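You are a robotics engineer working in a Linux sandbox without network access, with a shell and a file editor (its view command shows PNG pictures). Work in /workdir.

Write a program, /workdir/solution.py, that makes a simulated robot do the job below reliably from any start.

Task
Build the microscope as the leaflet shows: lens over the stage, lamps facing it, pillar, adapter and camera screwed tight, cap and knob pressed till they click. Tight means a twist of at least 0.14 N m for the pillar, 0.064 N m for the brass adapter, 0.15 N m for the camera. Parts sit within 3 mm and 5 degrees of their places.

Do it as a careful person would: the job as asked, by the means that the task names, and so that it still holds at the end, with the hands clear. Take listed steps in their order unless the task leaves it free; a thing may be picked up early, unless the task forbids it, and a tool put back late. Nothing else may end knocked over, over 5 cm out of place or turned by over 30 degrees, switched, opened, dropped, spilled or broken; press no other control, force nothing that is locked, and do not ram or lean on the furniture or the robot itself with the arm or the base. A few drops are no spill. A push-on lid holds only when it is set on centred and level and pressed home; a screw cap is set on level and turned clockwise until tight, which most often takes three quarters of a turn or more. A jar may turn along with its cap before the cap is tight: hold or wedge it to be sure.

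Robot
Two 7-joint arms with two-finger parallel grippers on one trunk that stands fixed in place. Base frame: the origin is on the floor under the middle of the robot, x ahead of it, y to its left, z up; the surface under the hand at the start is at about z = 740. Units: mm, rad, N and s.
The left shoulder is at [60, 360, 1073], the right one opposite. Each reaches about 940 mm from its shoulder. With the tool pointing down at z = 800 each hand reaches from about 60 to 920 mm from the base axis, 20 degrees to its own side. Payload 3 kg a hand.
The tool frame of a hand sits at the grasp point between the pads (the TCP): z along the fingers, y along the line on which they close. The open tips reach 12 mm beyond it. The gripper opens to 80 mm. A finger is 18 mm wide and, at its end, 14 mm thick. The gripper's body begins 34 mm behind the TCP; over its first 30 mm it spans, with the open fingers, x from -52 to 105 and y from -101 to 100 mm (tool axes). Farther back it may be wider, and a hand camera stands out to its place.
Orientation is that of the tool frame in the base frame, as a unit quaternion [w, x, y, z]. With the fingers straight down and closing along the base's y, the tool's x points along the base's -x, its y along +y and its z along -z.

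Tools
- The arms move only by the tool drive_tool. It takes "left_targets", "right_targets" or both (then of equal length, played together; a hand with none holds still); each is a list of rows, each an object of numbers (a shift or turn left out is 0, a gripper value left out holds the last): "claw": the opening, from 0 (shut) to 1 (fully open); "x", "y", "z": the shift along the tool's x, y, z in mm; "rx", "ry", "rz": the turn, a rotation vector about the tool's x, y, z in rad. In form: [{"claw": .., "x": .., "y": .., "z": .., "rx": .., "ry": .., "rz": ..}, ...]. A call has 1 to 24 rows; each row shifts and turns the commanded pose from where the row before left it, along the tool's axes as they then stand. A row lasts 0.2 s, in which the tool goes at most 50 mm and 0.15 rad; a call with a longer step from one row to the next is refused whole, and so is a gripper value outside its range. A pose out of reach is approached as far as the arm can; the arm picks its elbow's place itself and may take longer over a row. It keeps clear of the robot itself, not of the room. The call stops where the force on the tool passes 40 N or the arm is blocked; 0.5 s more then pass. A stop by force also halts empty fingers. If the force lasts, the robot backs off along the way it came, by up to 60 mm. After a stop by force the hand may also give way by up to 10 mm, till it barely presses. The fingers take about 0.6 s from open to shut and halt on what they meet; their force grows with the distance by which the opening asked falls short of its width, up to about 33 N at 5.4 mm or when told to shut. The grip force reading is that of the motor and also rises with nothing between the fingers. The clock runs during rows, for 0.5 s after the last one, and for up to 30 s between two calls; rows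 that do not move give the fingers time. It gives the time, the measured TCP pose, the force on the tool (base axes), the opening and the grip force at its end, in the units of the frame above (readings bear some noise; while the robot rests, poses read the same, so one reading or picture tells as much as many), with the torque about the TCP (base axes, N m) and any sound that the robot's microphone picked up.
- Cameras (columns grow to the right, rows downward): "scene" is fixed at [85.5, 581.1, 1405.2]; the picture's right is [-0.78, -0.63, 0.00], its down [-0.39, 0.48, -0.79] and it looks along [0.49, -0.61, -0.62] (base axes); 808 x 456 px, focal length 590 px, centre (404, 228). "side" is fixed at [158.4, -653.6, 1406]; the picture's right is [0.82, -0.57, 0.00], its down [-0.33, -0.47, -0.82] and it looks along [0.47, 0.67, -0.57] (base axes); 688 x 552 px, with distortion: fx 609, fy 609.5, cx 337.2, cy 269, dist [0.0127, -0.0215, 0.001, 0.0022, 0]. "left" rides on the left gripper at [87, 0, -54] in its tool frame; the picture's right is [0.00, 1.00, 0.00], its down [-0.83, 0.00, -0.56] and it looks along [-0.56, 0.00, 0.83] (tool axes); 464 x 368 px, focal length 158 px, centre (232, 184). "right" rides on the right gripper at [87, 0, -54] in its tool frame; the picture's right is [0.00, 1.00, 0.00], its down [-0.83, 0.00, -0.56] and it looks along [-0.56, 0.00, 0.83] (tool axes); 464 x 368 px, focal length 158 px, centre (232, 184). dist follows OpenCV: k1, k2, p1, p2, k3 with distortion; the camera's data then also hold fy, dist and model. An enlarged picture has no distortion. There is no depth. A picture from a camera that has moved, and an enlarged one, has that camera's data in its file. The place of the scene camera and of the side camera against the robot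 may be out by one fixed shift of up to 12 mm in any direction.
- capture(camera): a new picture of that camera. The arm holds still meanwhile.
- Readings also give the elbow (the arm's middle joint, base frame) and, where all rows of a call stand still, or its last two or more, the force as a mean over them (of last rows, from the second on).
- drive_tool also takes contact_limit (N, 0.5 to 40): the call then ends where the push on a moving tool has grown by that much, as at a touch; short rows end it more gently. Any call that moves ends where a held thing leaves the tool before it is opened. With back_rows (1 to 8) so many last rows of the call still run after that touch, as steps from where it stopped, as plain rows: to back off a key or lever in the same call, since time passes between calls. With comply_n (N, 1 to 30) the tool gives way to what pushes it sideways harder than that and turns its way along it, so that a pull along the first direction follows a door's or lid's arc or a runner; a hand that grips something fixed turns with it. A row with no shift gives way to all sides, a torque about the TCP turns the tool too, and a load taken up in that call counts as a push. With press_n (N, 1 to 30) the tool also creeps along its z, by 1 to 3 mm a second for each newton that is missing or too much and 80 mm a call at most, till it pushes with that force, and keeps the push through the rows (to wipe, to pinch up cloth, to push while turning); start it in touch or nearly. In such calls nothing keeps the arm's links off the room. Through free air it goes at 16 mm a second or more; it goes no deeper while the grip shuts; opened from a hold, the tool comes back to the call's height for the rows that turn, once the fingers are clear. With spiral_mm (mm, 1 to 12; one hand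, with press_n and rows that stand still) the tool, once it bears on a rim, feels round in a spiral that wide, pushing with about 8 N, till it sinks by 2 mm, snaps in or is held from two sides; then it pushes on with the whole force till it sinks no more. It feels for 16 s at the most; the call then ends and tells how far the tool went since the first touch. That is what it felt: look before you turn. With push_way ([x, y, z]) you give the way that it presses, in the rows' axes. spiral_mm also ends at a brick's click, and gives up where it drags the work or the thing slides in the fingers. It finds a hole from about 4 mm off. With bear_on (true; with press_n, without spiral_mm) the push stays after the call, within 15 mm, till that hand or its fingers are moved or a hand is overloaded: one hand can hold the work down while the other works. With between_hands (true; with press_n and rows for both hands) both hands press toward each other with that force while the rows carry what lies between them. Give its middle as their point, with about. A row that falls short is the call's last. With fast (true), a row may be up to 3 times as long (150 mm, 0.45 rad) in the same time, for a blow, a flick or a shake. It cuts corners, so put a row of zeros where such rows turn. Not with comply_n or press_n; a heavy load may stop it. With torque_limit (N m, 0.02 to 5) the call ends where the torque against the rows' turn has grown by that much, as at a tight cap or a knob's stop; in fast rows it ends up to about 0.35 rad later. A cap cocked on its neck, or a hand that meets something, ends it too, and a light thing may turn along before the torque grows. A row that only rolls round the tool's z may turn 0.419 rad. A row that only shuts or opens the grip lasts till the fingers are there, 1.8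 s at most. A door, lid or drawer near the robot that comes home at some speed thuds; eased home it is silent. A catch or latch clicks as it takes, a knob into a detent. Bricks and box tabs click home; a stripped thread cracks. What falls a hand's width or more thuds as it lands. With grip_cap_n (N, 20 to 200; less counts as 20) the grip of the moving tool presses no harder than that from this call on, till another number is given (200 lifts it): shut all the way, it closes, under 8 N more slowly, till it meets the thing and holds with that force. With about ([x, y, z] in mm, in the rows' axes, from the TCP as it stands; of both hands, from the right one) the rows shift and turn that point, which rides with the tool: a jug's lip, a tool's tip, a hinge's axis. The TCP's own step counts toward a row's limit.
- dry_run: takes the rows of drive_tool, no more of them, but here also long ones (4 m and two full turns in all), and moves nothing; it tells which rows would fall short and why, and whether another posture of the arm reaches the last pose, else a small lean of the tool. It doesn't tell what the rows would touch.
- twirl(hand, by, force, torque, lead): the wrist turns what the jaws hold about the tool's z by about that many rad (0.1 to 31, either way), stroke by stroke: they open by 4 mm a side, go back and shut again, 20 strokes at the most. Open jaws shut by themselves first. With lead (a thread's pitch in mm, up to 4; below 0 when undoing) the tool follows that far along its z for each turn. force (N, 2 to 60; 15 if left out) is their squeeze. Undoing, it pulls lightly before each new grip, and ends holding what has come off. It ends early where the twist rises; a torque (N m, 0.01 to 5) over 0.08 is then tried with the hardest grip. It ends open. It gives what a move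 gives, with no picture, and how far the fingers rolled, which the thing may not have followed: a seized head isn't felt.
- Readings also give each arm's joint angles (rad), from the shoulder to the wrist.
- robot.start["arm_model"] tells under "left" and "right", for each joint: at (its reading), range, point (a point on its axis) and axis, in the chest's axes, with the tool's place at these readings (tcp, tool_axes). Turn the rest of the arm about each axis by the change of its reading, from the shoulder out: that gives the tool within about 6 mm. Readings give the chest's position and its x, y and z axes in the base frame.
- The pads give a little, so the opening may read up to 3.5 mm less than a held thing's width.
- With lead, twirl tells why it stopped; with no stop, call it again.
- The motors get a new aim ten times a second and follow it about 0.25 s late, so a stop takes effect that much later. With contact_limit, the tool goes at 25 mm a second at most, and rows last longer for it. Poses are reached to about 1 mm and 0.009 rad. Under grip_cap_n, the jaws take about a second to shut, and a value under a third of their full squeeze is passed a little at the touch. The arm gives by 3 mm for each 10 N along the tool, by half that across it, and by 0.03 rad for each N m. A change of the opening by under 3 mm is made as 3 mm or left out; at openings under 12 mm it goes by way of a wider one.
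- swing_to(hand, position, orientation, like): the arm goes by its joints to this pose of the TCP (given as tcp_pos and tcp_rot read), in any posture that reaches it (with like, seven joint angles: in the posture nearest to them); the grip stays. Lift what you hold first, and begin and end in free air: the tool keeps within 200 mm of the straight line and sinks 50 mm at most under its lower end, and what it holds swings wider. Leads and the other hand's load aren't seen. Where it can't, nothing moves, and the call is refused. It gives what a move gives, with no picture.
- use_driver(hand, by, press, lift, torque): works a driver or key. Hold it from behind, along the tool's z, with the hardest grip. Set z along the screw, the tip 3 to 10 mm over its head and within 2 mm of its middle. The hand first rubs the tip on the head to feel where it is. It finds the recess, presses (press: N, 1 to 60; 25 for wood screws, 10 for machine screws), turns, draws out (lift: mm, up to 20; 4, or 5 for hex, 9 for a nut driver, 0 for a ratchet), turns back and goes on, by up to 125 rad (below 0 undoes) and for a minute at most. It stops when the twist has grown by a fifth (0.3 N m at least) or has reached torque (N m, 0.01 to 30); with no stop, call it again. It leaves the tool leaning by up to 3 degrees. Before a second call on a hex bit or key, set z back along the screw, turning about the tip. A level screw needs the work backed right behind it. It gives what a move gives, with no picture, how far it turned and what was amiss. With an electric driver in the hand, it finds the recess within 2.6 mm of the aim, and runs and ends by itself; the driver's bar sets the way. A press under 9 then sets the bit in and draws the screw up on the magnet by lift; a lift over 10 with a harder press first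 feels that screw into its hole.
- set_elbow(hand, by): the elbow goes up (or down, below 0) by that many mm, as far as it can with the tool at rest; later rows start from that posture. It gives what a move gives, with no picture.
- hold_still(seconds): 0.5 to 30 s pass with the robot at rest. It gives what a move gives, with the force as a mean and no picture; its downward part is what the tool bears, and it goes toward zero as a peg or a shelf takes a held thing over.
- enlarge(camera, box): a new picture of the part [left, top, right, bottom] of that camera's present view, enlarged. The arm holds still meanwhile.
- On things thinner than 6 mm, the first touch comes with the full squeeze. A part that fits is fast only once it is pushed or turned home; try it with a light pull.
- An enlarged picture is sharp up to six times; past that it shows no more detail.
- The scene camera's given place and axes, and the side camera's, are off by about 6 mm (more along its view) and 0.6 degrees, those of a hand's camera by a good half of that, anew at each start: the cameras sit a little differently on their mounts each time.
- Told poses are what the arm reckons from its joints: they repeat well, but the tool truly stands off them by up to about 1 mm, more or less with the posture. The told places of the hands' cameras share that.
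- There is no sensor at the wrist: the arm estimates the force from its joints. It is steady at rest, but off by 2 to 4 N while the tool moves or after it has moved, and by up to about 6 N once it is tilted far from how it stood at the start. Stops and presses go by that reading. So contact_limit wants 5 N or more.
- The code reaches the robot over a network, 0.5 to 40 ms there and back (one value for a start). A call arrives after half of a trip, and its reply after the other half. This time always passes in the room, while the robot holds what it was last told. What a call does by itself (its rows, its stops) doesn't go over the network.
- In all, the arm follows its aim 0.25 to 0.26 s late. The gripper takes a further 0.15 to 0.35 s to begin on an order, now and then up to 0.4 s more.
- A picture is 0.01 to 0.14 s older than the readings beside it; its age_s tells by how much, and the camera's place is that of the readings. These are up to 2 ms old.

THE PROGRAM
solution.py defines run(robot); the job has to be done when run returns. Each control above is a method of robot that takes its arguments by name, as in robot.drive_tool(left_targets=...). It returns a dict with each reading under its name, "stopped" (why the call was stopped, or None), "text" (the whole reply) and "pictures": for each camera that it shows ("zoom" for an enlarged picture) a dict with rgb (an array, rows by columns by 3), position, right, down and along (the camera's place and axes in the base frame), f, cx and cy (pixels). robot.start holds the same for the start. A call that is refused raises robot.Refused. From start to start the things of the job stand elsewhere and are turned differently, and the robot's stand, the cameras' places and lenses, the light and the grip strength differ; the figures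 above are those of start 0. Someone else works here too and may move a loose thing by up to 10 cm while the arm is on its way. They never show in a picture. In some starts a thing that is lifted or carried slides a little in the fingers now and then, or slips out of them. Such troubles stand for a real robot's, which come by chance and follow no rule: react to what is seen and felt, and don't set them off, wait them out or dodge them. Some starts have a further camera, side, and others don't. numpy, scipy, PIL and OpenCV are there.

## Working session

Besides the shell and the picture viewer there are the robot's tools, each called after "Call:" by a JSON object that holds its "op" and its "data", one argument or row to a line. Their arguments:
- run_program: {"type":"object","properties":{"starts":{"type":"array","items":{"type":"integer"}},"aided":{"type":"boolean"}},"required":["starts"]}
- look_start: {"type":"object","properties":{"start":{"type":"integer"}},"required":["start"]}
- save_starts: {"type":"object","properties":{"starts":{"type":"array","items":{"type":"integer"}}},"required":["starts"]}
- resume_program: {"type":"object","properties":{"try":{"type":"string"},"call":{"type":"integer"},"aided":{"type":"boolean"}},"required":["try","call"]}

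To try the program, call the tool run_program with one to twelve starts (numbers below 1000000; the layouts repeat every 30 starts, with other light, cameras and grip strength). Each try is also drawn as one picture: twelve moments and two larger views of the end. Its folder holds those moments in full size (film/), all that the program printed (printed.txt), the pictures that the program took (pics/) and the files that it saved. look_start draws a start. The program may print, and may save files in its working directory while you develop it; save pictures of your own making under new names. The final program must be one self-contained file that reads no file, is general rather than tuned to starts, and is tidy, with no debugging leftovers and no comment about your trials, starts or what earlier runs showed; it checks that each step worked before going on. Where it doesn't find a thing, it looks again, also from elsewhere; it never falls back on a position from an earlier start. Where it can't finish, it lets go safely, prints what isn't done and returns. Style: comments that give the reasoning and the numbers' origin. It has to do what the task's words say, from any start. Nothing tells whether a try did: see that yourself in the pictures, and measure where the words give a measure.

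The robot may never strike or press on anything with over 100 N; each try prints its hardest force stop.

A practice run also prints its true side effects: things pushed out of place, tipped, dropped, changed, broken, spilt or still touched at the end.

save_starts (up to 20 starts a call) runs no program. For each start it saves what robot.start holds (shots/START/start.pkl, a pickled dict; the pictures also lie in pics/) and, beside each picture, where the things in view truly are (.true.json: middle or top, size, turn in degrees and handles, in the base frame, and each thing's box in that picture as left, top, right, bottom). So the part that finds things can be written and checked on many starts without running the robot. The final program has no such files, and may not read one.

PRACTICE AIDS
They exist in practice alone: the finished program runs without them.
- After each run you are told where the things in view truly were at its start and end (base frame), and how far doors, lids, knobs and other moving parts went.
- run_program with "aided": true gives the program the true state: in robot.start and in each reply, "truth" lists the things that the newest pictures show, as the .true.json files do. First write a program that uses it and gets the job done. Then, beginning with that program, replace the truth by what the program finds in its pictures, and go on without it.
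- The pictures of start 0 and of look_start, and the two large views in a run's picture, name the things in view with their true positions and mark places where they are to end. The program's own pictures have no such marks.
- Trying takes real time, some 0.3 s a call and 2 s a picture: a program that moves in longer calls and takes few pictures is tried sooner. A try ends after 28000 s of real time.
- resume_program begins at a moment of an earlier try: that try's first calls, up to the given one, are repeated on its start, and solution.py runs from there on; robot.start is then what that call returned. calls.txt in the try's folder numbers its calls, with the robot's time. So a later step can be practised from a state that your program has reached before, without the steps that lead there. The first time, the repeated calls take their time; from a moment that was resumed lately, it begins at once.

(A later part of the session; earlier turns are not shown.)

```bash
cd /workdir && cat src/n_insert.py src/o_run.py
```

```text
# ----------------------------------------------------------------------------
# Putting a part in, pressing it and screwing it tight
# ----------------------------------------------------------------------------

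HOVER = 14.0  # how far over its mate a part is held while both are measured
SHORT = 20 * DEG  # a stroke that ends sooner has met the twist at once


def seat_in_sight(bench, hand, step):
    """The seat as the hand's camera shows it. One view of a small part serves for this moment only."""
    mate, known = step.mate, step.mate.pose
    bench.refit(mate, [snap(hand, apply(step.seat, circle(8) * 15 + step.entry * Z), 35)])
    seat = step.seat_near(step.part.pose)
    if mate is not bench.foot:
        mate.pose = known
    return seat


def insert(bench, hand, step):
    """Line the held part up over its mate by sight, and lower it by feel.

    The focus arm pivots in the pads under about 5 N at its collar, so it can't feel for the pillar; new tries aim
    a little to either side instead. Its collar goes first, by most of its play: friction then frees it, while the
    other way round it would lock."""
    part = step.part
    for aside in (0, 0, 1, -1, 0):
        over = pose((step.entry + HOVER) * Z)
        if part.model is FOCUS_ARM:
            over = over @ pose(aside * Y, turn(Y * 1.5 * DEG))
        dock = carry(hand, step.places(hand.dock.grip))
        if check_hold(bench, hand):
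            continue
        depth = step.thread[0] if step.thread else (inverse(step.seat) @ dock.at)[2, 3]
        hand.move(step.seat_near(dock.at) @ over @ inverse(hand.hold))
        if step.thread:  # begin with a long stroke, so that the thread has caught before the fingers open
            hand.follow(arc(hand, part.pose, stroke_ends(hand, dock.at)[1]))
        for _ in range(3):
            if slid := check_hold(bench, hand):
                break
            seat = seat_in_sight(bench, hand, step)
            error, _ = pose_gap(part.pose, seat @ over)
            hand.move(seat @ over @ inverse(hand.hold))
            if error < 3:
                break
        if not slid and lower(hand, step, seat, depth):
            return
        hand.back_off()
    raise Trouble(f"the {part.name} does not go in")


def lower(hand, step, seat, depth):
    """Lower the part till it is that high over its seat, or till it clicks. Where it bears on a rim, feel for the
    hole. Gives whether it got there."""
    axis, clicks = seat[:3, 2], hand.rig.clicks

    def there():
        step.fast |= bool(step.click) and hand.rig.clicks > clicks
        off = (inverse(seat) @ step.part.pose)[:3, 3]
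        return step.fast if step.click else -3 < off[2] - depth < 2 and math.hypot(off[0], off[1]) < 5

    for force in (step.click or TOUCH) + np.array([0, 5, 0]):
        # Aim a little too deep, so that the touch ends the move, unless the fingers would meet something there.
        drop = (inverse(seat) @ hand.aim @ hand.hold)[2, 3] - depth + (0 if step.part.model in SLIDES else 2.5)
        hand.move(shifted(hand.aim, -axis * drop), step=4, contact_limit=TOUCH)
        if there() or step.part.model is FOCUS_ARM:
            break
        if not hand.drive([{}] * 3, hand.pose, press_n=float(force), spiral_mm=4,
                          push_way=(-axis @ hand.aim[:3, :3]).tolist()):
            # With no stop the robot goes on aiming as deep as it pressed.
            hand.move(shifted(hand.aim, axis * GIVE * force), linger=2)
            hand.aim = hand.pose
        if there():
            break
    return there()


def arc(hand, frame, angle, advance=0.0):
    """The tool's path as it turns about a frame's z (anticlockwise) and sinks along it."""
    count = max(1, math.ceil(abs(angle) / ROW_TURN))
    return [frame @ pose(-Z * advance * share, turn(Z * angle * share)) @ inverse(frame) @ hand.aim
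            for share in np.arange(1, count + 1) / count]


def turning_opening(hand):
    """The camera's corners need the full opening to pass between the fingers."""
    return hand.dock.grip.width + 10 if hand.held.model.round else FULL_OPENING


def stroke_ends(hand, at):
    """How far the hand is to turn about the part's axis, clockwise (below 0) and back. On the focus arm the pads
    have to open and shut more across the arm than along it, or they would send it swinging."""
    things, grip, model, ends = hand.rig.known(but=[hand.held]), hand.dock.grip, hand.held.model, []
    facing = wrap(heading((at @ grip.tool)[:3, 1]) - math.pi / 2, math.pi) if model in RIDERS else 0
    for way in (-1, 1):
        span = (45 if model in RIDERS else 90) * DEG - way * facing
        angles, q = way * np.linspace(0, max(span, 0), 10), hand.posture
        tools = [at @ pose(rotation=turn(Z * angle)) @ grip.tool for angle in angles]
        room = np.minimum(*[hand.room(tools, things, width) for width in (turning_opening(hand), grip.width)])
        ends.append(0.0)
        for angle, tool, gap in zip(angles, tools, room):
            q = hand.arm.follow(q, [tool]) if gap > 3 else None
            if q is None or hand.arm_room(q, things)[0] < 5 or not hand.arm.low[6] + 0.1 < q[0, 6] < hand.arm.high[6] - 0.1:
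                break
            q, ends[-1] = q[0], angle
    return ends


def push(hand, axis, force):
    """Press along the axis by position; press_n would leave the robot's aim at a depth that it doesn't tell.
    The arm bends aside under the push and would shove the foot, so its aim gives way to that, by 0.3 mm a newton."""
    hand.move(hand.aim, linger=2)
    unloaded, start, across = hand.read("mean force"), hand.pose, np.eye(3) - np.outer(axis, axis)
    for _ in range(6):
        felt = hand.read("mean force") - unloaded
        missing, aside = force - felt @ axis, across @ (0.3 * felt - (hand.pose - start)[:3, 3])
        if missing < 3 and np.linalg.norm(aside) < 1.2:
            break
        hand.move(shifted(hand.aim, 0.8 * aside - axis * GIVE * np.clip(missing, 0, 12)), linger=3)


def screw(bench, hand, step):
    """Turn the part on in light strokes till the thread's turns are done, and then tight in short, firm ones.

    The torque reading is rough: one stroke in seven stops without cause, and one in three misses the twist. So the
    signs are counted. Three early stops show the thread's end as well as the number of turns does, and two more,
    from firm strokes, that it is tight."""
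    part, grip, opening = step.part, hand.dock.grip, turning_opening(hand)
    length, turns, force, twist = step.thread
    frame = step.seat_near(part.pose)
    frame[:3, 3] = part.pose[:3, 3]
    axis, whole = frame[:3, 2], turns * 2 * math.pi
    low, high = stroke_ends(hand, frame)
    if high - low < 2 * SHORT:
        raise Trouble(f"there is no room to turn the {part.name}")
    held, yaw, signs, most = inverse(frame) @ hand.pose, 0.0, 0, max(step.turned, whole) + whole
    while signs < 5:
        if step.turned > most:
            raise Trouble(f"the {part.name} does not come tight")
        if yaw - low < SHORT:
            hand.release(opening)
            frame = follow_swing(bench, hand, part, frame)
            back = high - yaw if part.model.round else math.pi / 2  # the pads need the camera's faces
            hand.follow(arc(hand, frame, back))
            yaw, held = yaw + back, grip.tool
            hand.move(frame @ pose(rotation=turn(Z * yaw)) @ held)
            hand.shut_on(grip.width)
            if not -4.5 < hand.width - grip.width < 3:
                raise Trouble(f"the fingers missed the {part.name}")
            hand.held, hand.hold = part, inverse(held)
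        signs = max(signs, 3 * (step.turned > whole + 0.5))
        firm, stop = signs >= 3, None
        with contextlib.suppress(Bump):  # the push and the jolt of a stroke may add up to the robot's limit
            if firm:
                push(hand, axis, force)
            else:
                hand.move(shifted(hand.aim, -axis * GIVE * 5))
            stroke = min(yaw - low, 2 * SHORT if firm else math.pi)
            stop = hand.follow(arc(hand, frame, -stroke, length * stroke / whole), torque_limit=twist if firm else 0.3)
        now = inverse(frame) @ hand.pose @ inverse(held)
        done = wrap(yaw - heading(now[:3, 0]) - 2) + 2
        if stop is not None:
            signs = signs + (firm or done < SHORT) if stop else max(signs - 1, 0)
        if step.turned < whole:
            frame = shifted(frame, -axis * length * done / whole)
        yaw, step.turned = yaw - done, step.turned + max(done, 0.05)
        # Unloaded and back on the axis, but no higher than the pads have slid down the part.
        hand.move(frame @ pose(min(now[2, 3], 0) * Z, turn(Z * yaw)) @ held, linger=1)
    step.fast = True


def follow_swing(bench, hand, part, frame):
    """Once let go, a part on the focus arm may drift aside, and the open fingers would sweep it away as they turn back.
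    Bring the hand over it again, and give the frame of its axis."""
    if part.model in RIDERS:
        if not glance(bench, hand, part, 2.5, 0.02):
            raise Trouble(f"the {part.name} has swung out of the fingers")
        drift = frame[:3, :2] @ apply(inverse(frame), part.middle)[:2]
        if np.linalg.norm(drift) > 1.5:  # less is within the error of one view
            hand.move(shifted(hand.aim, drift))
            return shifted(frame, drift)
    return frame
# ----------------------------------------------------------------------------
# The job
# ----------------------------------------------------------------------------

TRIES = 7


def swing_of(bench):
    """The focus arm, and the angle about the pillar by which its ring is off the stage."""
    arm = next(part for part in bench.parts if part.model is FOCUS_ARM)
    ring = apply(inverse(bench.foot.pose) @ arm.pose, (-PILLAR_X, 0, RING_TOP))
    return arm, math.atan2(-ring[1], PILLAR_X - ring[0])


def carry_riders(bench, motion):
    """Follow a motion of the focus arm with all that is built on it."""
    for rider in {*bench.fixed, swing_of(bench)[0]}:
        if rider.model in RIDERS:
            rider.pose = motion @ rider.pose


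def centre_lens(bench, hand):
    """Swing the focus arm over the stage by the part that is still in the fingers. The lens turns easily in its ring,
    so the pads are first brought square to the arm, to cage it as they open."""
    part, (arm, angle) = hand.held, swing_of(bench)
    if part is not arm:
        hand.follow(arc(hand, part.pose, -wrap(heading(hand.pose[:3, 1]) - heading(arm.pose[:3, 1]), math.pi)))
    if abs(angle) * PILLAR_X > 0.6:
        motion = pose(arm.pose[:3, 3], turn(-angle * Z)) @ pose(-arm.pose[:3, 3])
        carry_riders(bench, motion)
        hand.move(motion @ hand.pose, step=2, linger=2)


def measure_swing(bench, hand):
    """Find how far the focus arm has swung. The lamps stop the lens at about ten degrees; only if the arm isn't
    within that is it sought all round, in wider pictures, and then measured again."""
    arm, _ = swing_of(bench)
    for border, reach in ((18, 15), (90, 96), (18, 15)):
        views, foot_views = close_ups(hand, arm, border, also=bench.foot)
        bench.refit(bench.foot, foot_views)
        before = arm.pose
        guesses = [before @ pose(rotation=turn(Z * angle * DEG)) for angle in range(-reach, reach + 1, 3)]
        share = bench.best_fit(arm, guesses, views, (1.5, 1.5, 1, 0.015, 0.015, 0.02))
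        motion, arm.pose = arm.pose @ inverse(before), before
        if share > SURE:
            carry_riders(bench, motion)
            if reach == 15:
                return
    raise Trouble("the focus arm is not on the pillar as it should be")


def survey(bench, hand):
    """After trouble, the foot may have been shoved and the focus arm swung."""
    if swing_of(bench)[0] in bench.fixed:
        measure_swing(bench, hand)
    else:
        bench.refit(bench.foot, close_ups(hand, bench.foot, 25))


def fault(bench, step, attempt):
    """What is amiss with a step, if anything. The task allows 3 mm and 5 degrees. Each part that goes on the focus arm
    swings it a little, so it is centred closely only with the last; the first attempts aim at half of what is allowed."""
    part, (aside, above, angle) = step.part, step.misfit()
    if aside > 2.5 or abs(above) > 2.5 or angle > 4.5 * DEG:
        return f"the {part.name} is not in its place"
    if (step.click or step.thread) and not step.fast:
        return f"the {part.name} is not fast"
    allowed = 5 if part.model is not CAMERA else 1.4 if attempt < 3 else 2.2
    if part.model in RIDERS and abs(swing_of(bench)[1]) * PILLAR_X > allowed:
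        return "the lens is not over the stage"
    return None


def inspect(bench, hand, step, attempt):
    """Look at the part on its mate from two sides."""
    part, model = step.part, step.part.model
    if model in RIDERS:
        measure_swing(bench, hand)
    if pose_gap(part.pose, step.seat_near(part.pose))[0] > 6 and model is not FOCUS_ARM:  # it has slid or swung there
        part.pose = step.seat_near(part.pose)
    views, mate_views = close_ups(hand, part, also=step.mate)
    bench.refit(step.mate, mate_views)
    if bench.best_fit(part, [part.pose, step.seat_near(part.pose)], views,
                      np.repeat([2, min(0.05, 2 / model.radius)], 3)) < SURE:
        raise Trouble(f"the {part.name} does not show in its place")
    aside, above, angle = step.misfit()
    print(f"The {part.name} is {aside:.1f} mm aside, {above:.1f} mm above and {angle / DEG:.1f} degrees off its seat.")
    if amiss := fault(bench, step, attempt):
        raise Trouble(amiss)
    if model.round:  # its yaw doesn't show, so it takes its seat's; only the lens has play enough to lean
        lean = shortest_turn(step.seat[:3, 2], part.pose[:3, 2]) if model is LENS else np.eye(3)
        part.pose = pose(part.middle, lean @ step.seat[:3, :3]) @ pose(-model.middle)


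def fit_part(bench, step):
    """Put the part in, or go on with it where it is on its mate already. Gives the hand that did it."""
    part, again = step.part, step.engaged()
    if again:
        hand = regrip(bench, step)
    else:
        step.fast, step.turned, hand = False, 0.0, fetch(bench, step)
        insert(bench, hand, step)
    try:
        if step.thread and not step.fast:
            screw(bench, hand, step)
        elif again and not step.fast and not lower(hand, step, step.seat_near(part.pose), 0):
            raise Trouble(f"the {part.name} does not go home")
        if part.model in RIDERS:
            centre_lens(bench, hand)
    finally:
        let_go(hand)
    if part.model in SLIDES:
        part.pose = step.seat_near(part.pose)
    return hand


def build_in(bench, step, attempt):
    """Do a step and check it. One that was done before is only checked."""
    part, hand = step.part, nearer_hands(bench.rig, step.seat[:3, 3])[0]
    if part in bench.fixed:
        bench.fixed.remove(part)
    else:
        if attempt:
            survey(bench, hand)
        part.likely = step.likely()
        locate(bench, part)
        if fault(bench, step, attempt):
            hand = fit_part(bench, step)
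    inspect(bench, hand, step, attempt)
    part.margin = 1.0
    bench.fixed.append(part)
    for either in bench.rig.hands:
        either.mishaps.clear()


def free_hands(bench, steps, attempt):
    """After trouble: leave a part that is on its mate there, and put any other down; at last just where it is."""
    for hand, step in itertools.product(bench.rig.hands, steps):
        if hand.held is step.part:
            if step.mate in bench.fixed and step.engaged():
                let_go(hand)
            elif attempt < TRIES - 2:
                lay_aside(bench, hand)
            else:
                hand.move(shifted(hand.aim, (TABLE_HEIGHT - hand.aim[2, 3]) * Z), step=5, contact_limit=TOUCH)
                let_go(hand)


def persist(bench, steps, work):
    """Try the work, with empty hands, till it goes without trouble. Gives whether it did."""
    for attempt in range(TRIES):
        try:
            free_hands(bench, steps, attempt)
            work(attempt)
            return True
        except Trouble as trouble:
            print(f"Trouble: {trouble}.")
    return False


def run(robot):
    bench = Bench(Rig(robot))
    if not persist(bench, [], functools.partial(explore, bench)):
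        print("Not done: the kit was not found, and nothing was built.")
        return
    steps = leaflet_steps(bench)
    # The lamps only stand in their sockets, where a swinging lens may hit them, so they get a second look at the end.
    for step in steps + [step for step in steps if step.part.model in (LAMP, CAMERA)]:
        if step.part.model is PILLAR:
            persist(bench, steps, lambda _: clear_behind_foot(bench))
        if not persist(bench, steps, functools.partial(build_in, bench, step)):
            break
    persist(bench, steps, lambda _: [hand.park() for hand in bench.rig.hands])
    left = [step.part.name for step in steps if step.part not in bench.fixed]
    print(f"Not done: {', '.join(left)}." if left else "The microscope is built.")
```

```bash
cd /workdir && cat src/a_geom.py src/c_parts.py src/l_steps.py src/m_fetch.py
```

```text
import contextlib
import functools
import heapq
import itertools
import math
import re

import cv2
import numpy as np
from scipy.spatial.transform import Rotation

# ----------------------------------------------------------------------------
# Geometry. Poses are 4 x 4 matrices; lengths are mm, angles rad unless named.
# ----------------------------------------------------------------------------

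X, Y, Z = np.eye(3)
DEG = math.pi / 180


def unit(v):
    v = np.asarray(v, float)
    return v / np.maximum(np.linalg.norm(v, axis=-1, keepdims=True), 1e-12)


def turn(vector):
    """Rotation matrix of a rotation vector."""
    return cv2.Rodrigues(np.asarray(vector, float))[0]


def turn_vector(matrix):
    return Rotation.from_matrix(matrix).as_rotvec()


def pose(position=(0, 0, 0), rotation=None):
    out = np.eye(4)
    out[:3, 3] = position
    if rotation is not None:
        out[:3, :3] = rotation
    return out


def inverse(t):
    return pose(-t[:3, :3].T @ t[:3, 3], t[:3, :3].T)


def apply(t, points):
    return np.asarray(points, float) @ t[:3, :3].T + t[:3, 3]


def shifted(t, shift):
    """The pose moved by a vector given in the base's axes."""
    return pose(t[:3, 3] + shift, t[:3, :3])


def angle_between(a, b):
    return math.acos(float(np.clip(unit(a) @ unit(b), -1, 1)))


def shortest_turn(a, b):
    """The least rotation that takes direction a to direction b."""
    axis = np.cross(a, b)
    if np.linalg.norm(axis) < 1e-9:
        axis = np.cross(a, X if abs(unit(a)[0]) < 0.9 else Y)
    return turn(unit(axis) * angle_between(a, b))


def wrap(angle, period=2 * math.pi):
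    return (angle + period / 2) % period - period / 2


def heading(v):
    return math.atan2(v[1], v[0])


def pose_gap(a, b):
    """Distance and angle between two poses."""
    return (float(np.linalg.norm(a[:3, 3] - b[:3, 3])),
            float(np.linalg.norm(turn_vector(a[:3, :3].T @ b[:3, :3]))))
# ----------------------------------------------------------------------------
# The kit, the bench and the hand. Sizes were measured in enlarged pictures from
# the hand cameras. A part's origin is the middle of its underside, z its axis
# as it is built in. The foot's origin is the middle of the stage on its top
# face, with x toward the pillar.
# ----------------------------------------------------------------------------

# LIGHT is white, grey and bare metal alike; MIXED is print and clutter of any colour.
BLACK, LIGHT, RED, GOLD, BLUE, BOARD, MAT, MIXED = range(8)

BOARD_TOP, TABLE_TOP = -16.0, -24.0  # in the foot's frame
PILLAR_X, SOCKET_Y, SHAFT = 90.0, 60.0, (-48.5, 54.0)
PILLAR_PEG = (113.0, 130.0, BOARD_TOP)  # where the board has a peg to stand the pillar on
RING_TOP = 15.5  # of the focus arm's big ring, on which the lens hangs by its collar
ACROSS = turn(X * 90 * DEG)

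FOOT = Model(
    [Box((-67, 123), (-75, 75), (-16, 0), LIGHT, fillet=1.0, corner=10),
     Cylinder(37.7, 0, 4, BLACK, fillet=0.5, frame=pose((PILLAR_X, 0, 0))),
     Cylinder(10, 3, 15.6, LIGHT, fillet=0.8, frame=pose((PILLAR_X, 0, 0))),
     Cylinder(5.9, 0, 11, LIGHT, fillet=1.0, frame=pose((*SHAFT, 0)))]
    + [Box((-11, 11), (y - 11, y + 11), (0, 15), BLACK, fillet=0.4, hole=10.8) for y in (SOCKET_Y, -SOCKET_Y)],
    marks=[((0, 0, 0.01), 59)])
# The work board with the disc's pedestal, its lettering, the sleeve's peg, the knob's pin and two lamp holders.
WORK_BOARD = Model(
    [Box((-137, 163), (-310, 310), (TABLE_TOP, BOARD_TOP), BOARD),
     Cylinder(40, BOARD_TOP, BOARD_TOP + 8, BOARD, frame=pose((-87, 140, 0))),
     Box((-129, -110), (-88, 88), (TABLE_TOP, BOARD_TOP + 0.05), MIXED),
     Cylinder(25, BOARD_TOP, BOARD_TOP + 11, BOARD, frame=pose((113, 215, 0))),
     Cylinder(7, BOARD_TOP, BOARD_TOP + 10, BOARD, frame=pose((-100, 240, 0)))]
    + [Box((-98, -76), (y - 11, y + 11), (BOARD_TOP, BOARD_TOP + 15), BOARD) for y in (-135, -215)])
# The table with the grey underlay and, to the right, the leads, plugs and phones that have nothing to do with the job.
TABLE = Model(
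    [Box((-180, 480), (-1100, 428), (-60, TABLE_TOP), MAT),
     Box((-152, 226), (-230, 168), (-60, TABLE_TOP + 0.05), MIXED),
     Box((68, 262), (-1100, -352), (-60, TABLE_TOP + 4), MIXED),
     Box((222, 262), (-1100, -361), (-60, TABLE_TOP + 8), MIXED),
     Box((305, 480), (-1100, -345), (-60, TABLE_TOP + 70), MIXED)])
# An A3 sheet that leans back; its origin is the middle of its lower edge.
LEAN = pose((0, 0, 4), turn(Y * 29 * DEG))
LEAFLET = Model([Box((0, 1.5), (-210, 210), (0, 297), MIXED, frame=LEAN)])
# What the searches for the foot and the leaflet match: each with the ground around it.
FOOT_ON_BOARD = Model(FOOT.solids + WORK_BOARD.solids[:1])
LEAFLET_ON_MAT = Model([Box((0, 1), (-210, 210), (0, 45), LIGHT, frame=LEAN), Box((-22, 0), (-210, 210), (-1, 0), MAT),
                        Box((-22, 20), (-250, -215), (-1, 0), MAT), Box((-22, 20), (215, 250), (-1, 0), MAT)])

DISC = Model([Cylinder(58, 0, 11, BLACK, fillet=0.8)], [((0, 0, 11), 50), ((0, 0, 11), 28)], round_=True)
KNOB = Model([Cylinder(21.7, 0, 16.8, BLACK, fillet=0.8), Cylinder(16, 16.6, 17, LIGHT)], [((0, 0, 0), 6.5)], round_=True)
PILLAR = Model([Cylinder(25, 0, 170, LIGHT, fillet=1.0), Cylinder(16, 169, 178, LIGHT, fillet=1.0)], round_=True)
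SLEEVE = Model([Cylinder(36, 0, 70, BLACK, bore=25.9, fillet=0.5)], round_=True, alike=[turn(X * math.pi)])
CAP = Model([Cylinder(30, 0, 14, RED, fillet=1.6)], [((0, 0, 0), 16.4)], round_=True)
LENS = Model([Cylinder(39.8, 0, 55, BLACK, fillet=0.8), Cylinder(50, 55, 67, LIGHT, fillet=0.6),
              Cylinder(25, 67, 73, LIGHT), Cylinder(20, 72.7, 73.1, BLACK)], round_=True)
ADAPTER = Model([Cylinder(34, 0, 30, GOLD, fillet=0.8), Cylinder(25, 30, 36, GOLD)],
                [((0, 0, 36), 18), ((0, 0, 0), 25.5)], round_=True)
CAMERA = Model([Box((-22, 22), (-22, 22), (10, 46), BLUE, fillet=2.5), Cylinder(34, 0, 10, BLACK, fillet=0.5)],
               alike=[turn(Z * k * 90 * DEG) for k in (1, 2, 3)])
# The lamp's head looks along its x and down.
LAMP = Model([Box((-8.75, 8.75), (-8.75, 8.75), (13.5, 61), BLACK, fillet=1.5),
              Box((-4.9, 4.9), (-4.9, 4.9), (0, 13.5), LIGHT),
              Cylinder(17, -19, 0, LIGHT, fillet=0.3, frame=pose((19.6, 0, 42.3), turn(Y * 124.6 * DEG)))])
# The focus arm's origin is under its collar; the big ring lies toward -x.
FOCUS_ARM = Model([Cylinder(42, 0, 33.5, LIGHT, bore=26, fillet=0.6),
                   Cylinder(56, 0, RING_TOP, LIGHT, bore=41, fillet=0.6, frame=pose((-PILLAR_X, 0, 0))),
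                   Box((-47.5, -15), (-13, 13), (0, 30), LIGHT, fillet=1.5),
                   Box((-67, -40), (-13, 13), (0, 14), LIGHT, fillet=0.5),
                   Cylinder(21.5, -26, 26, BLACK, fillet=0.6, frame=pose((-36, 0, 16), ACROSS))])

FULL_OPENING = 80.0
TIP = 12.0  # how far the fingers reach beyond the TCP
EYE = np.array([87.0, 0.0, -54.0])  # the hand camera in the tool frame


@functools.lru_cache(maxsize=None)
def hand_shape(opening):
    """The hand in the tool frame: its model, and points on it, each with the room that it wants around it.

    The pads are known exactly and have to go close to things; the farther back a piece, the rougher its shape.
    """
    def fingers(xs, inner, outer, zs):
        return [Box(xs, sorted((side * (opening / 2 + inner), side * (opening / 2 + outer))), zs, LIGHT)
                for side in (1, -1)]

    stalk = pose((30, 0, -95), turn(Y * 65 * DEG))
    pieces = [(fingers((-9, 9), 0, 14, (-7, TIP)), 4.5, 0.0),
              (fingers((-10, 10), 1, 18, (-22, -7)) + fingers((-10.5, 10.5), 3, 21, (-34, -22)), 8, 0.5),
              ([Box((-18, 18), (-102, 102), (-112, -34), LIGHT), Box((-52, -18), (-16, 16), (-82, -45), LIGHT),
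                Box((75, 112), (-12, 12), (-83, -50), BLACK), Cylinder(18, 0, 56, BLACK, frame=stalk)], 13, 3.0),
              ([Cylinder(62, -112, -92, LIGHT), Cylinder(90, -200, -107, LIGHT),
                Box((-35, 35), (-92, 0), (-158, -112), LIGHT), Box((-12, 12), (0, 105), (-127, -112), LIGHT)], 20, 6.0)]
    shells = [(apply(s.frame, s.shell(step)), room) for solids, step, room in pieces for s in solids]
    return (Model([s for solids, _, _ in pieces for s in solids]), np.vstack([p for p, _ in shells]),
            np.concatenate([np.full(len(p), room) for p, room in shells]))


def tool_axes(yaw, tilt=0.0):
    """Fingers down. At yaw 0 they close along y with the camera on the robot's side; tilt lowers the camera."""
    return turn(Z * yaw) @ np.diag([-1.0, 1.0, -1.0]) @ turn(-Y * tilt)
# ----------------------------------------------------------------------------
# The leaflet's steps
# ----------------------------------------------------------------------------

RIDERS = (FOCUS_ARM, LENS, ADAPTER, CAMERA)  # the focus arm swings freely about the pillar, and these with it
SLIDES = {SLEEVE: (0, 10, 20, 30), LAMP: (0, 3, 6)}  # heights over the seat at which these may be left to slide home


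class Step:
    """A part and its seat in the frame of its mate. Entry is the height over the seat at which the two first meet.

    Click is the force that presses the part home. A thread is (length, turns, push, twist): the part is turned with
    that push till the twist has grown by that much."""

    def __init__(self, part, mate, seat, entry, click=None, thread=None):
        self.part, self.mate, self.offset, self.entry, self.click, self.thread = part, mate, seat, entry, click, thread
        self.free = part.model.round or bool(thread)  # it may sit at any yaw
        self.fast = False  # it has clicked or come tight
        self.turned = 0.0  # how far it has been screwed on

    @property
    def seat(self):
        return self.mate.pose @ self.offset

    def seat_near(self, at):
        """The seat, turned to the yaw of the given pose if that is free."""
        seat = self.seat
        return pose(seat[:3, 3], shortest_turn(at[:3, 2], seat[:3, 2]) @ at[:3, :3]) if self.free else seat

    def likely(self):
        """The poses in which the part may be found on its mate."""
        yaws = [0] if self.part.model.round else range(-45, 46, 9)
        return [self.seat @ pose(rotation=turn(Z * yaw * DEG)) for yaw in yaws]

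    def places(self, grip):
        """Options for docks at the seat. On the focus arm the pads close across the arm, so that they centre it."""
        model, seat = self.part.model, self.seat
        yaws = range(0, 360, 15) if self.free else [0]
        if self.free and model in RIDERS:
            yaws = 90 - heading(grip.tool[:3, 1]) / DEG + np.array([0, 180])
        return [(seat @ pose(height * Z, turn(Z * yaw * DEG)), grip, 0.4 * i)
                for yaw in yaws for i, height in enumerate(SLIDES.get(model, [0])) if grip.builds]

    def misfit(self):
        """How the part lies to its seat: off the axis, above it, and the angle. The focus arm's swing is left out."""
        model, seat = self.part.model, self.seat
        off = max((inverse(seat) @ twin for twin in twins(model, self.part.pose)), key=lambda t: t[2, 2])
        angle = angle_between(off[:3, 2], Z) if self.free or model is FOCUS_ARM else pose_gap(np.eye(4), off)[1]
        shift = apply(off, model.middle * Z) - model.middle * Z
        return math.hypot(shift[0], shift[1]), shift[2], angle

    def engaged(self):
        """Whether the part is on its mate, if perhaps not home."""
        aside, above, angle = self.misfit()
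        return aside < 3 + self.part.model.radius * angle / 2 and -3 < above < min(self.entry - 2, 30) and angle < 8 * DEG


def leaflet_steps(bench):
    """The leaflet's order. The seats follow from the parts' sizes, the threads' turns from their length and pitch.

    The lens turns in its ring unless it is pushed down, by 0.011 N m for each newton: 27 N hold it against
    0.3 N m, twice what the camera needs, and beyond that it slips, which spares the threads."""
    foot, part = bench.foot, {p.name: p for p in bench.parts}
    lamps = sorted((p for p in bench.parts if p.model is LAMP), key=lambda p: 0 if p.pose is None else -p.middle[1])
    pillar = part["pillar"]
    return [Step(part["disc"], foot, pose(-4.7 * Z), 4.7),
            *[Step(lamp, foot, pose((0, side * SOCKET_Y, 1.5), turn(-side * 90 * DEG * Z)), 13.5)
              for lamp, side in zip(lamps, (1, -1))],
            Step(part["knob"], foot, pose((*SHAFT, 2)), 9, click=18),
            Step(pillar, foot, pose((PILLAR_X, 0, 4)), 11.6, thread=(6, 4, 8, 0.3)),
            Step(part["sleeve"], pillar, np.eye(4), 178),
            Step(part["focus arm"], pillar, pose(70 * Z), 108),
            Step(part["cap"], pillar, pose(170 * Z), 8, click=20),
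            Step(part["lens"], part["focus arm"], pose((-PILLAR_X, 0, RING_TOP - 55)), 55),
            Step(part["adapter"], part["lens"], pose(67 * Z), 6, thread=(2, 3, 27, 0.18)),
            Step(part["camera"], part["adapter"], pose(30 * Z), 6, thread=(2, 3, 27, 0.18))]
# ----------------------------------------------------------------------------
# Getting a part into a grip from which it can be built in
# ----------------------------------------------------------------------------

def pick_up(bench, part, dock):
    dock.hand.other.park()
    take(bench, part, dock)
    lift(dock.hand)
    check_hold(bench, dock.hand)
    return dock.hand


def with_either_hand(bench, part, way):
    """The first plan that the way gives for a hand, the nearer hand first."""
    return next(filter(None, map(way, nearer_hands(bench.rig, part.middle))), None)


def any_pick_up(bench, part):
    return with_either_hand(bench, part, lambda hand: next(pick_ups(hand, part, part.pose, steepest=60 * DEG), None))


def in_the_way(bench, part):
    """The loose neighbours without any one of which the part could be picked up."""
    for other in sorted(bench.loose(but=[part]), key=lambda p: np.linalg.norm(p.middle - part.middle)):
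        if np.linalg.norm(other.middle - part.middle) < 200:
            other.astray = True
            freed, other.astray = any_pick_up(bench, part), False
            if freed:
                yield other


def make_room(bench, part):
    """Lift the part to a freer place; else a neighbour; else drag it. Gives whether there was a way."""
    if dock := any_pick_up(bench, part):
        lay_aside(bench, pick_up(bench, part, dock))
        return True
    for neighbour in in_the_way(bench, part):
        locate(bench, neighbour)
        if dock := any_pick_up(bench, neighbour):
            lay_aside(bench, pick_up(bench, neighbour, dock), clear_of=part)
            return True
    if plan := find_drag(bench, part):
        drag(bench, part, *plan)
    return bool(plan)


def clear_behind_foot(bench):
    """Move the parts that the pillar would shut in, the larger ones first while there is most room for them."""
    for part in sorted(bench.parts, key=lambda p: -p.model.radius):
        if part not in bench.fixed and part.model is not PILLAR and (part.pose is None or bench.behind_foot(part.middle)):
            locate(bench, part)
            if bench.behind_foot(part.middle) and make_room(bench, part):
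                locate(bench, part)


def fetch(bench, step):
    """Take the part with a grip from which it can be built in: at once if it lies well, else after standing it
    upright on the board, else by passing it to the other hand, if need be after making room for one of these.
    Gives the hand that has it."""
    part, model = step.part, step.part.model

    @functools.lru_cache(maxsize=None)
    def builds(hand, grip):
        return grip.builds and any(find_dock(hand, part, at, grip) for at, _, _ in step.places(grip)
                                   if (at @ grip.tool)[2, 2] < -math.cos(STEEPEST))

    def at_once(hand, at):
        return next(pick_ups(hand, part, at, functools.partial(builds, hand)), None)

    def by_standing(hand):
        spots = (spot for spot in free_spots(bench, part)[:40] if at_once(hand, spot) or at_once(hand.other, spot))
        picks = pick_ups(hand, part, part.pose, lambda grip: abs(grip.tilt) <= 60)
        picks = list({dock.grip: dock for dock in list(itertools.islice(picks, 8))[::-1]}.values())[::-1]
        for spot in itertools.islice(spots, 8 if picks else 0):
            for dock in picks:
                if next(docks(hand, part, [(at, dock.grip, 0) for at, _ in spun(model, spot)]), None):
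                    return dock, spun(model, spot)

    @functools.lru_cache(maxsize=None)
    def partners(hand, tilt, grip):
        """The best grips for the other hand to take over with, tilted that far at most."""
        if grip.width == LENGTHWISE.get(model):
            return []
        spins = [pose(rotation=turn(Z * yaw * DEG)) for yaw in (range(0, 360, 90) if step.free else [0])]
        owns = sorted((g for g in grips(model) if g.builds and abs(g.tilt) <= tilt), key=lambda g: g.cost + abs(g.tilt) / 60)
        found = ((spin, own) for own in owns for spin in spins
                 if fits_beside(grip, Grip(spin @ own.tool, own.width)) and builds(hand.other, own))
        return list(itertools.islice(found, 3))

    def by_passing(tilt, hand):
        picks = pick_ups(hand, part, part.pose, functools.partial(partners, hand, tilt), steepest=35 * DEG)
        for dock in itertools.islice(picks, 5):
            for spin, own in partners(hand, tilt, dock.grip):
                if meeting := find_meeting(bench, hand, part, dock.grip, Grip(spin @ own.tool, own.width)):
                    meeting[1].at, meeting[1].grip = meeting[1].at @ spin, own
                    return dock, meeting

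    first = functools.partial(with_either_hand, bench, part)
    for _ in range(6):
        if dock := first(lambda hand: at_once(hand, part.pose)):
            return pick_up(bench, part, dock)
        if model is not LAMP and (plan := first(by_standing)):  # a lamp would have to balance on its plug
            put_down(pick_up(bench, part, plan[0]), plan[1])
        elif plan := first(functools.partial(by_passing, 0)) or first(functools.partial(by_passing, 90)):
            hand = pick_up(bench, part, plan[0])
            hand_over(bench, *plan[1])
            return hand.other
        elif not make_room(bench, part):
            break
        locate(bench, part)
    raise no_way(bench, part)


def no_way(bench, part):
    """With nothing else left, the ways that have failed get another chance."""
    for hand in bench.rig.hands:
        hand.mishaps.clear()
    return Trouble(f"there is no way to take the {part.name}")


def regrip(bench, step):
    """Take a part that is on its mate already, to press or turn it home."""
    for hand in nearer_hands(bench.rig, step.part.middle):
        for dock in pick_ups(hand, step.part, step.part.pose, lambda grip: grip.builds, lift=False):
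            hand.other.park()
            take(bench, step.part, dock)
            return hand
    raise no_way(bench, step.part)
```

```bash
cd /workdir && cat src/j_grips.py src/k_handle.py
```

```text
# ----------------------------------------------------------------------------
# Grips, and the ways to and from them
# ----------------------------------------------------------------------------

# Where each part can be taken: a point between the pads, the width there, the yaws of the closing line, and the tilts
# with which it can be built in from there. Most parts go in from straight above, so that they can be pressed and
# turned. A lamp only drops in and may be held aslant; the sleeve is held from the side, as the pillar passes through.
ASLANT = range(-75, 76, 15)
BITES = {
    DISC: [((0, 0, 8), 58, [0], [0])],
    KNOB: [((0, 0, 11), 21.7, [0], [0])],
    PILLAR: [((0, 0, 151), 25, [0], [0]), ((0, 0, 95), 25, [0], [])],
    SLEEVE: [((0, 0, 60), 36, [0], [-90, -75, 75, 90]), ((0, 0, 25), 36, [0], [])],
    FOCUS_ARM: [((-PILLAR_X - 23.2 * math.cos(a * DEG), 23.2 * math.sin(a * DEG), 9), 9.6, [90 - a, 270 - a], [0])
                for a in (30, -30)] + [((-36, 0, 16), 52, [0, 180], []), ((0, 0, 20), 42, [0, 180], [])],
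    CAP: [((0, 0, 10), 30, [0], [0])],
    LENS: [((0, 0, 63), 50, [0], [0]), ((0, 0, 40), 39.8, [0], []), ((0, 0, 22), 39.8, [0], [])],
    ADAPTER: [((0, 0, 19), 34, [0], [0]), ((0, 0, 6), 34, [0], [])],
    CAMERA: [((0, 0, 32), 44, [0], [0]), ((0, 0, 19), 44, [0], [])],
    LAMP: [((0, 0, 50), 17.5, [0, 180], ASLANT), ((0, 0, 23), 17.5, [0, 90, 180, 270], ASLANT)]}
LENGTHWISE = {LAMP: 61}  # end to end, for when it lies with its side against something
LEAST_ROOM = 0.8  # between the open fingers and anything else; they have to reach to a millimetre from the ground
STEEPEST = 80 * DEG  # beyond this lean of the tool the wrist meets the table


class Grip:
    """A way to hold a part: the tool's pose in the part's frame."""

    def __init__(self, tool, width, tilt=0, cost=0.0, builds=False):
        self.tool, self.width, self.tilt, self.cost, self.builds = tool, width, tilt, cost, builds


@functools.lru_cache(maxsize=None)
def grips(model):
    """Each bite with the tool tilted every 15 degrees about the closing line, and drawn back by up to 10 mm."""
    found, bites = [], [(pose(point), *rest) for point, *rest in BITES[model]]
    if model in LENGTHWISE:
        bites.append((pose(LENGTHWISE[model] / 2 * Z, ACROSS), LENGTHWISE[model], [0, 180], []))
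    for frame, width, yaws, building in bites:
        _, hand, wanted = hand_shape(round(width + 2))
        for yaw, tilt, back in itertools.product(yaws, range(-165, 181, 15), (0, 2.5, 5, 7.5, 10)):
            tool = frame @ pose(rotation=tool_axes(yaw * DEG, tilt * DEG)) @ pose(-back * Z)
            if (model.distance(apply(tool, hand)) - wanted).min() > 0:
                found.append(Grip(tool, width, tilt, 0.04 * abs(back - 4), tilt in building))
    return found


def twins(model, at):
    """The poses that can't be told from this one; a round part's first has its y level, for fingers to close along."""
    spins = [0.0]
    if model.round:
        spins = heading(at[2]) * (abs(at[2, 2]) < 0.99) + np.arange(0, 360, 15) * DEG
    return [at @ pose(model.middle, turn(Z * spin) @ same) @ pose(-model.middle) for same in model.alike for spin in spins]


class Dock:
    """A hand at a part. Its straight ways, with open fingers and with the part, end at a (pose, posture) in free air."""

    def __init__(self, hand, at, grip, opening, posture, empty, loaded, cost):
        self.hand, self.at, self.grip, self.opening, self.posture, self.cost = hand, at, grip, opening, posture, cost
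        self.empty, self.loaded = [way and (way[0][-1], way[1][-1]) for way in (empty, loaded)]


def find_dock(hand, part, at, grip, lift=True, also=()):
    """The dock for a part at a pose, or None if there is no room or no reach. The other hand is taken to be away."""
    tool, things = at @ grip.tool, hand.rig.known(but=[part]) + list(also)
    if any(np.less(pose_gap(tool, failed), (12, 0.4)).all() for failed in hand.mishaps):
        return None
    for spare in (14, 8):
        opening = min(grip.width + spare, FULL_OPENING)
        room, higher = hand.room([tool, shifted(tool, 8 * Z)], things, opening)
        if room >= LEAST_ROOM:
            break
    if room < LEAST_ROOM or hand.room([tool], things, grip.width)[0] < LEAST_ROOM:
        return None
    with_part = things + [Thing(part.name, part.model, at)]
    up = at[:3, 2] if at[2, 2] > math.cos(5 * DEG) else Z  # a seat may lean a little
    for posture in hand.arm.solve([tool])[0]:
        if hand.arm_room([posture], things)[0] < 0:
            continue
        empty = (hand.way_out(tool, posture, -tool[:3, 2], with_part, opening)
                 or hand.way_out(tool, posture, Z, with_part, opening))
        loaded = empty and lift and hand.way_out(tool, posture, up, things, grip.width, (part.model, inverse(grip.tool)))
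        if empty and (loaded or not lift):
            # The ground is always near, so the room to the sides is judged a little higher up.
            cost = hand.arm.strain(posture) + 0.25 * max(0, 9 - higher) + 0.1 * (14 - spare)
            return Dock(hand, at, grip, opening, posture, empty, loaded, cost)
    return None


def docks(hand, part, options, wanted=lambda grip: True, lift=True, steepest=STEEPEST):
    """The docks for options (pose, grip, cost), the best first; each is worked out only when its turn may have come."""
    queue = []
    for i, (at, grip, cost) in enumerate(options):
        axes = at[:3, :3] @ grip.tool[:3, :3]
        if -axes[2, 2] > math.cos(steepest):
            queue.append((cost + grip.cost + 0.8 * math.acos(min(1, -axes[2, 2])) + 0.2 * (1 - axes[1, 1]), i, None))
    heapq.heapify(queue)
    while queue:
        cost, i, dock = heapq.heappop(queue)
        if dock:
            yield dock
        elif wanted(options[i][1]):
            dock = find_dock(hand, part, *options[i][:2], lift)
            if dock:
                heapq.heappush(queue, (cost + max(0, dock.cost - 0.15), i, dock))


def pick_ups(hand, part, at, wanted=lambda grip: True, **limits):
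    options = [(twin, grip, 0) for twin in twins(part.model, at) for grip in grips(part.model)]
    return docks(hand, part, options, wanted, **limits)
# ----------------------------------------------------------------------------
# Taking, putting down and handing over
# ----------------------------------------------------------------------------

TOUCH = 8.0  # N; the force reading is off by up to 4 N while the arm moves
GIVE = 0.4   # mm by which arm, pads and microscope give for each newton of push


def glance(bench, hand, part, shift, twist):
    """Measure anew, from where the hand stands, a part that may be off by that much. Gives whether it was there."""
    hand.rig.rest()
    view, before = snap(hand, apply(part.pose, part.model.shell), 20), part.pose
    share, _ = fit_edges(part, [view], bench.scenery(), np.repeat([shift, twist], 3), (2 * shift + 1, 2, *FINE))
    if share < 0.8 * SURE:
        part.pose = before
    return share >= 0.8 * SURE


def approach(bench, part, dock):
    """Bring the fingers to the part, after a last look: it may have been moved while the arm was on its way."""
    hand = dock.hand
    hand.back_off()
    hand.grip(dock.opening)
    hand.mishaps.append(dock.at @ dock.grip.tool)  # till it has gone well
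    hand.travel(*dock.empty)
    if not glance(bench, hand, part, 1.2, min(0.02, 0.6 / part.model.radius)):
        raise Trouble(f"the {part.name} is not where it was")
    if hand.other.held is part:
        hand.other.hold = inverse(hand.other.pose) @ part.pose
    tool = part.pose @ dock.grip.tool
    hand.move(shifted(dock.empty[0], (tool - dock.at @ dock.grip.tool)[:3, 3]))
    hand.move(tool, contact_limit=TOUCH)
    if pose_gap(hand.pose, tool)[0] > 3:
        raise Trouble(f"the fingers met something on their way to the {part.name}")


def take(bench, part, dock):
    hand, giver = dock.hand, dock.hand.other
    part.pose = dock.at
    if giver.held is part:
        giver.hold = inverse(giver.pose) @ part.pose
    approach(bench, part, dock)
    # The closing pads draw the part to their middle.
    hold = inverse(hand.pose) @ part.pose
    hold[1, 3] -= apply(hold, dock.grip.tool[:3, 3])[1]
    hand.shut_on(dock.grip.width)
    if not -4.5 < hand.width - dock.grip.width < 2:  # the pads give by up to 3.5 mm
        hand.grip(dock.opening)
        raise Trouble(f"the fingers closed on something other than the {part.name}")
    hand.held, hand.hold, hand.dock, giver.held = part, hold, dock, None
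    hand.mishaps.pop()


def lift(hand):
    hand.move(shifted(hand.aim, 10 * Z), step=5)
    hand.move(shifted(hand.aim, (hand.dock.loaded[0][2, 3] - hand.aim[2, 3]) * Z), step=25)


def check_hold(bench, hand):
    """Measure how the part lies in the fingers. Gives whether it has slid so far that the grip is another one.

    Between the pads it is freest to slide along them and to pivot about the closing line."""
    part, tool, dock = hand.held, hand.pose, hand.dock
    model, expected = part.model, part.pose
    lever = part.middle - tool[:3, 3]
    shifts = [np.r_[axis * size, 0, 0, 0] for axis, size in zip(tool[:3, :3].T, (2, 1, 2))]
    turns = [np.r_[np.cross(axis, lever), axis] * size for axis, size in zip(tool[:3, :3].T, (0.02, 0.05, 0.02))]
    spread = np.transpose(shifts + turns)
    hand.rig.rest()
    views = [snap(hand, apply(expected, model.shell), 20)]
    share, _ = fit_edges(part, views, bench.scenery(), spread, (4, 2.5, *FINE))
    if share < SURE + 0.2:
        guesses = [tool @ pose(slide, turn(Y * angle * DEG)) @ hand.hold
                   for angle in range(-72, 73, 8) for slide in (0 * Z, 7 * Z, 7 * X, -7 * X)]
        views.append(snap(hand, apply(expected, model.shell), 20 + 0.5 * model.radius))
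        share = bench.best_fit(part, [part.pose] + guesses, views, spread)
    if share < (0.8 if model.alike_poses(part.pose, expected, 3, 0.06) else 1.05) * SURE:
        part.pose = expected
        raise Trouble(f"it doesn't show how the {part.name} lies in the fingers")
    hand.hold = inverse(tool) @ part.pose
    if model.alike_poses(hand.hold, inverse(dock.grip.tool), 3.5, 0.06):
        return False
    builds = dock.grip.builds and model.twist(hand.hold[:3, :3], dock.grip.tool[:3, :3].T) < 15 * DEG
    dock.grip = Grip(inverse(hand.hold), dock.grip.width, builds=builds)
    return True


def carry(hand, options):
    """Bring the held part over the best of the options for a dock."""
    hand.other.park()
    dock = next(docks(hand, hand.held, options), None)
    if not dock:
        raise Trouble(f"there is no way to put the {hand.held.name} in its place")
    hand.dock = dock
    hand.mishaps.append(dock.at @ dock.grip.tool)
    hand.travel(*dock.loaded)
    hand.mishaps.pop()
    return dock


def let_go(hand):
    hand.move(hand.pose, linger=1)  # aiming at where it stands eases the arm
    hand.release(hand.dock.opening)
    hand.back_off(-hand.aim[:3, 2])


def put_down(hand, spots):
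    """Rest the held part at one of the (pose, cost), feeling for the ground."""
    dock = carry(hand, [(at, hand.dock.grip, cost) for at, cost in spots])
    tool = dock.at @ inverse(hand.hold)
    if not hand.move(shifted(tool, 8 * Z), step=5, contact_limit=TOUCH):
        hand.move(shifted(tool, -3 * Z), step=2, contact_limit=0.75 * TOUCH)
    let_go(hand)


def free_spots(bench, part, down=-Z):
    """Poses with that side down on the bare board, at any yaw clear of other things; near and roomy ones first."""
    model, attitude = part.model, shortest_turn(down, -Z)
    shell = (model.shell - model.middle) @ attitude.T
    radius, base = np.linalg.norm(shell[:, :2], axis=1).max(), attitude @ model.middle + shell[:, 2].min() * Z
    grid = np.array([(x, y, BOARD_TOP) for x in range(-110, 141, 18) for y in range(-288, 289, 18)])
    middles = apply(bench.board.pose, grid)
    level = np.abs(bench.floor(middles[:, None] + circle(16) * (radius + 3)) - middles[:, 2:]).max(1) < 1
    # Lifted a little, points tell the room to the sides wherever something is nearer than the board under them.
    rings = np.linspace(0, radius + 40, 14)
    probes = middles[:, None, None] + rings[:, None, None] * circle(24) + 7 * Z
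    blocked = np.min([thing.distance(probes, 10) for thing in bench.rig.known(but=[part])], axis=0).min(2) < 6
    room = np.where(blocked, rings, rings[-1]).min(1) - radius
    costs = (np.linalg.norm(middles - part.middle, axis=1) + 6 * (40 - room)
             + 100 * ((grid[:, 0] > 60) & (np.abs(grid[:, 1]) < 180)))  # beside the pillar the hand has little room
    return [pose(middles[i] - base, attitude) for i in np.argsort(costs)
            if level[i] and room[i] > 5 and not bench.behind_foot(middles[i])]


def spun(model, at, cost=0.0):
    """The pose turned about the upright through the part's middle, every 30 degrees, as spots to put it down at."""
    return [(model.changed(at, np.r_[np.zeros(5), yaw * DEG]), cost) for yaw in range(0, 360, 30)]


def lay_aside(bench, hand, clear_of=None):
    """Put the held part down in a free place: upright if it stands, else on a side, else as it hangs in the fingers.
    If it was in another part's way, it goes farther from that than the hand is wide."""
    part, spots = hand.held, []
    sides = [Y, -Y, -X] if part.model is LAMP else [-Z] if part.model is FOCUS_ARM else [-Z, X, -X]
    hand.back_off()
    for rank, down in enumerate(sides + [-part.pose[2, :3]]):
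        free = [at for at in free_spots(bench, part, down)
                if not clear_of or np.linalg.norm(at[:3, 3] - clear_of.middle) > 170]
        for i, at in enumerate(free[:16]):
            spots += spun(part.model, at, 1.5 * min(rank, 1) + 3 * (rank == len(sides)) + 0.05 * i)
    put_down(hand, spots)


def find_drag(bench, part):
    """A dock for the fingertips on top of a part that lies too close to others to be gripped, and the shortest level
    shift after which it could be. As dragging is rough, the shift goes a little farther."""
    model, at, things = part.model, part.pose, bench.rig.known(but=[part])
    shell = apply(at, model.shell)
    offs = np.linalg.norm((shell - part.middle)[:, :2], axis=1)
    top = np.append(part.middle[:2], shell[offs < offs.min() + 12, 2].max() + TIP + 3)
    presses = [(at, Grip(inverse(at) @ pose(top, tool_axes(yaw * DEG)), 0), 0) for yaw in range(-90, 91, 30)]
    for length, way, hand in itertools.product((8, 20, 40, 65, 100), circle(12), nearer_hands(bench.rig, top)):
        shift = way * (length + 15)
        path = np.array([shifted(at, share * shift) for share in np.linspace(0, 1, 12)])
        room = room_left(model.shell + 3 * at[2, :3], 0.0, path, things)  # lifted, so that the ground doesn't count
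        x, y, _ = apply(inverse(bench.table.pose), top + shift)
        on_table = min(x - TABLE.low[0], TABLE.high[1] - y) > model.radius
        if room.min() < min(room[0], 1.5) - 0.5 or not on_table:
            continue
        if next(pick_ups(hand, part, shifted(at, way * length), steepest=20 * DEG), None):
            for dock in docks(hand, part, presses, lift=False):
                tools = path @ dock.grip.tool
                postures = hand.arm.follow(dock.posture, tools)
                if postures is not None and min(hand.room(tools, things, 0).min(), hand.arm_room(postures, things).min()) > 1:
                    return dock, shift
    return None


def drag(bench, part, dock, shift):
    """The pads grip better than the board does, so a part that they press on slides along with them."""
    hand, dock.opening = dock.hand, 0
    hand.other.park()
    approach(bench, part, dock)
    hand.move(shifted(hand.aim, -8 * Z), step=2, contact_limit=0.75 * TOUCH)
    hand.move(shifted(hand.aim, -GIVE * TOUCH * Z))
    hand.move(shifted(hand.aim, shift), step=3, contact_limit=2 * TOUCH)
    hand.aim, part.pose = hand.pose, shifted(part.pose, shift)
    hand.back_off()
    hand.grip(FULL_OPENING)


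def fits_beside(grip, other):
    """Whether two hands can hold a part with these grips, and open."""
    shapes = [hand_shape(round(g.width + 10)) for g in (grip, other)]
    between = inverse(grip.tool) @ other.tool
    return all((model.distance(apply(t, points)) - wanted).min() > 3
               for (model, _, _), (_, points, wanted), t in zip(shapes, shapes[::-1], (between, inverse(between))))


def find_meeting(bench, giver, part, grip, other):
    """Docks for both hands at a part in the air. The tools form a V, low over the board in case the part falls."""
    taker, things = giver.other, bench.rig.known(but=[part])
    across = unit(grip.tool[:3, 2] - other.tool[:3, 2])
    down = unit(grip.tool[:3, 2] + other.tool[:3, 2] - 0.01 * np.cross(across, np.cross(across, grip.tool[:3, 0])))
    level = (np.column_stack([giver.sign * X, -giver.sign * Y, -Z]) @ np.array([np.cross(across, down), across, down]))
    options = np.array(list(itertools.product((-70, 10), (-200, -100, 0, 100), (130, 190, 250, 310),
                                              (0, -0.3, 0.3), (0, -0.5, -1.0, 0.4), (0, -0.4, 0.4))))
    places = apply(bench.board.pose, options[:, :3])
    costs = options[:, 2] / 150 + np.abs(places[:, 1]) / 200 + np.abs(options[:, 3:]).sum(1) * 0.6
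    order = np.argsort(costs)[:500]
    rotations = Rotation.from_rotvec(options[order, 3:]).as_matrix() @ level
    ats = np.array([pose(place - rotation @ part.model.middle, rotation) for place, rotation in zip(places[order], rotations)])
    found = []
    for batch in np.array_split(np.arange(len(ats)), 5):
        for hand, g in ((taker, other), (giver, grip)):
            batch = batch[hand.room(ats[batch] @ g.tool, things, g.width + 14, (part.model, inverse(g.tool))) >= FREE_AIR + 3]
            postures = dict(zip(batch, hand.arm.solve(ats[batch] @ g.tool)))
            batch = batch[[bool(postures[i]) for i in batch]]
        for i in batch:
            at = ats[i]
            taking = find_dock(taker, part, at, other, False, giver.body(at @ grip.tool, postures[i][0], grip.width))
            giving = taking and find_dock(giver, part, at, grip, False,
                                          taker.body(at @ other.tool, taking.posture, other.width))
            if giving:
                strain = giver.arm.strain(giving.posture) + taker.arm.strain(taking.posture)
                found.append((costs[order[i]] + strain, giving, taking))
            if len(found) == 6:
                break
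        if found:
            return min(found, key=lambda entry: entry[0])[1:]
    return None


def hand_over(bench, giving, taking):
    giver, part = giving.hand, giving.hand.held
    giver.travel(giving.at @ giving.grip.tool, giving.posture)
    if check_hold(bench, giver):
        raise Trouble(f"the {part.name} has slid in the fingers")
    giver.move(giving.at @ inverse(giver.hold))
    take(bench, part, taking)
    giver.release(giving.opening)
    giver.move(shifted(giver.aim, (giving.empty[0] - giving.at @ giving.grip.tool)[:3, 3]), step=20)
    giver.park()
```

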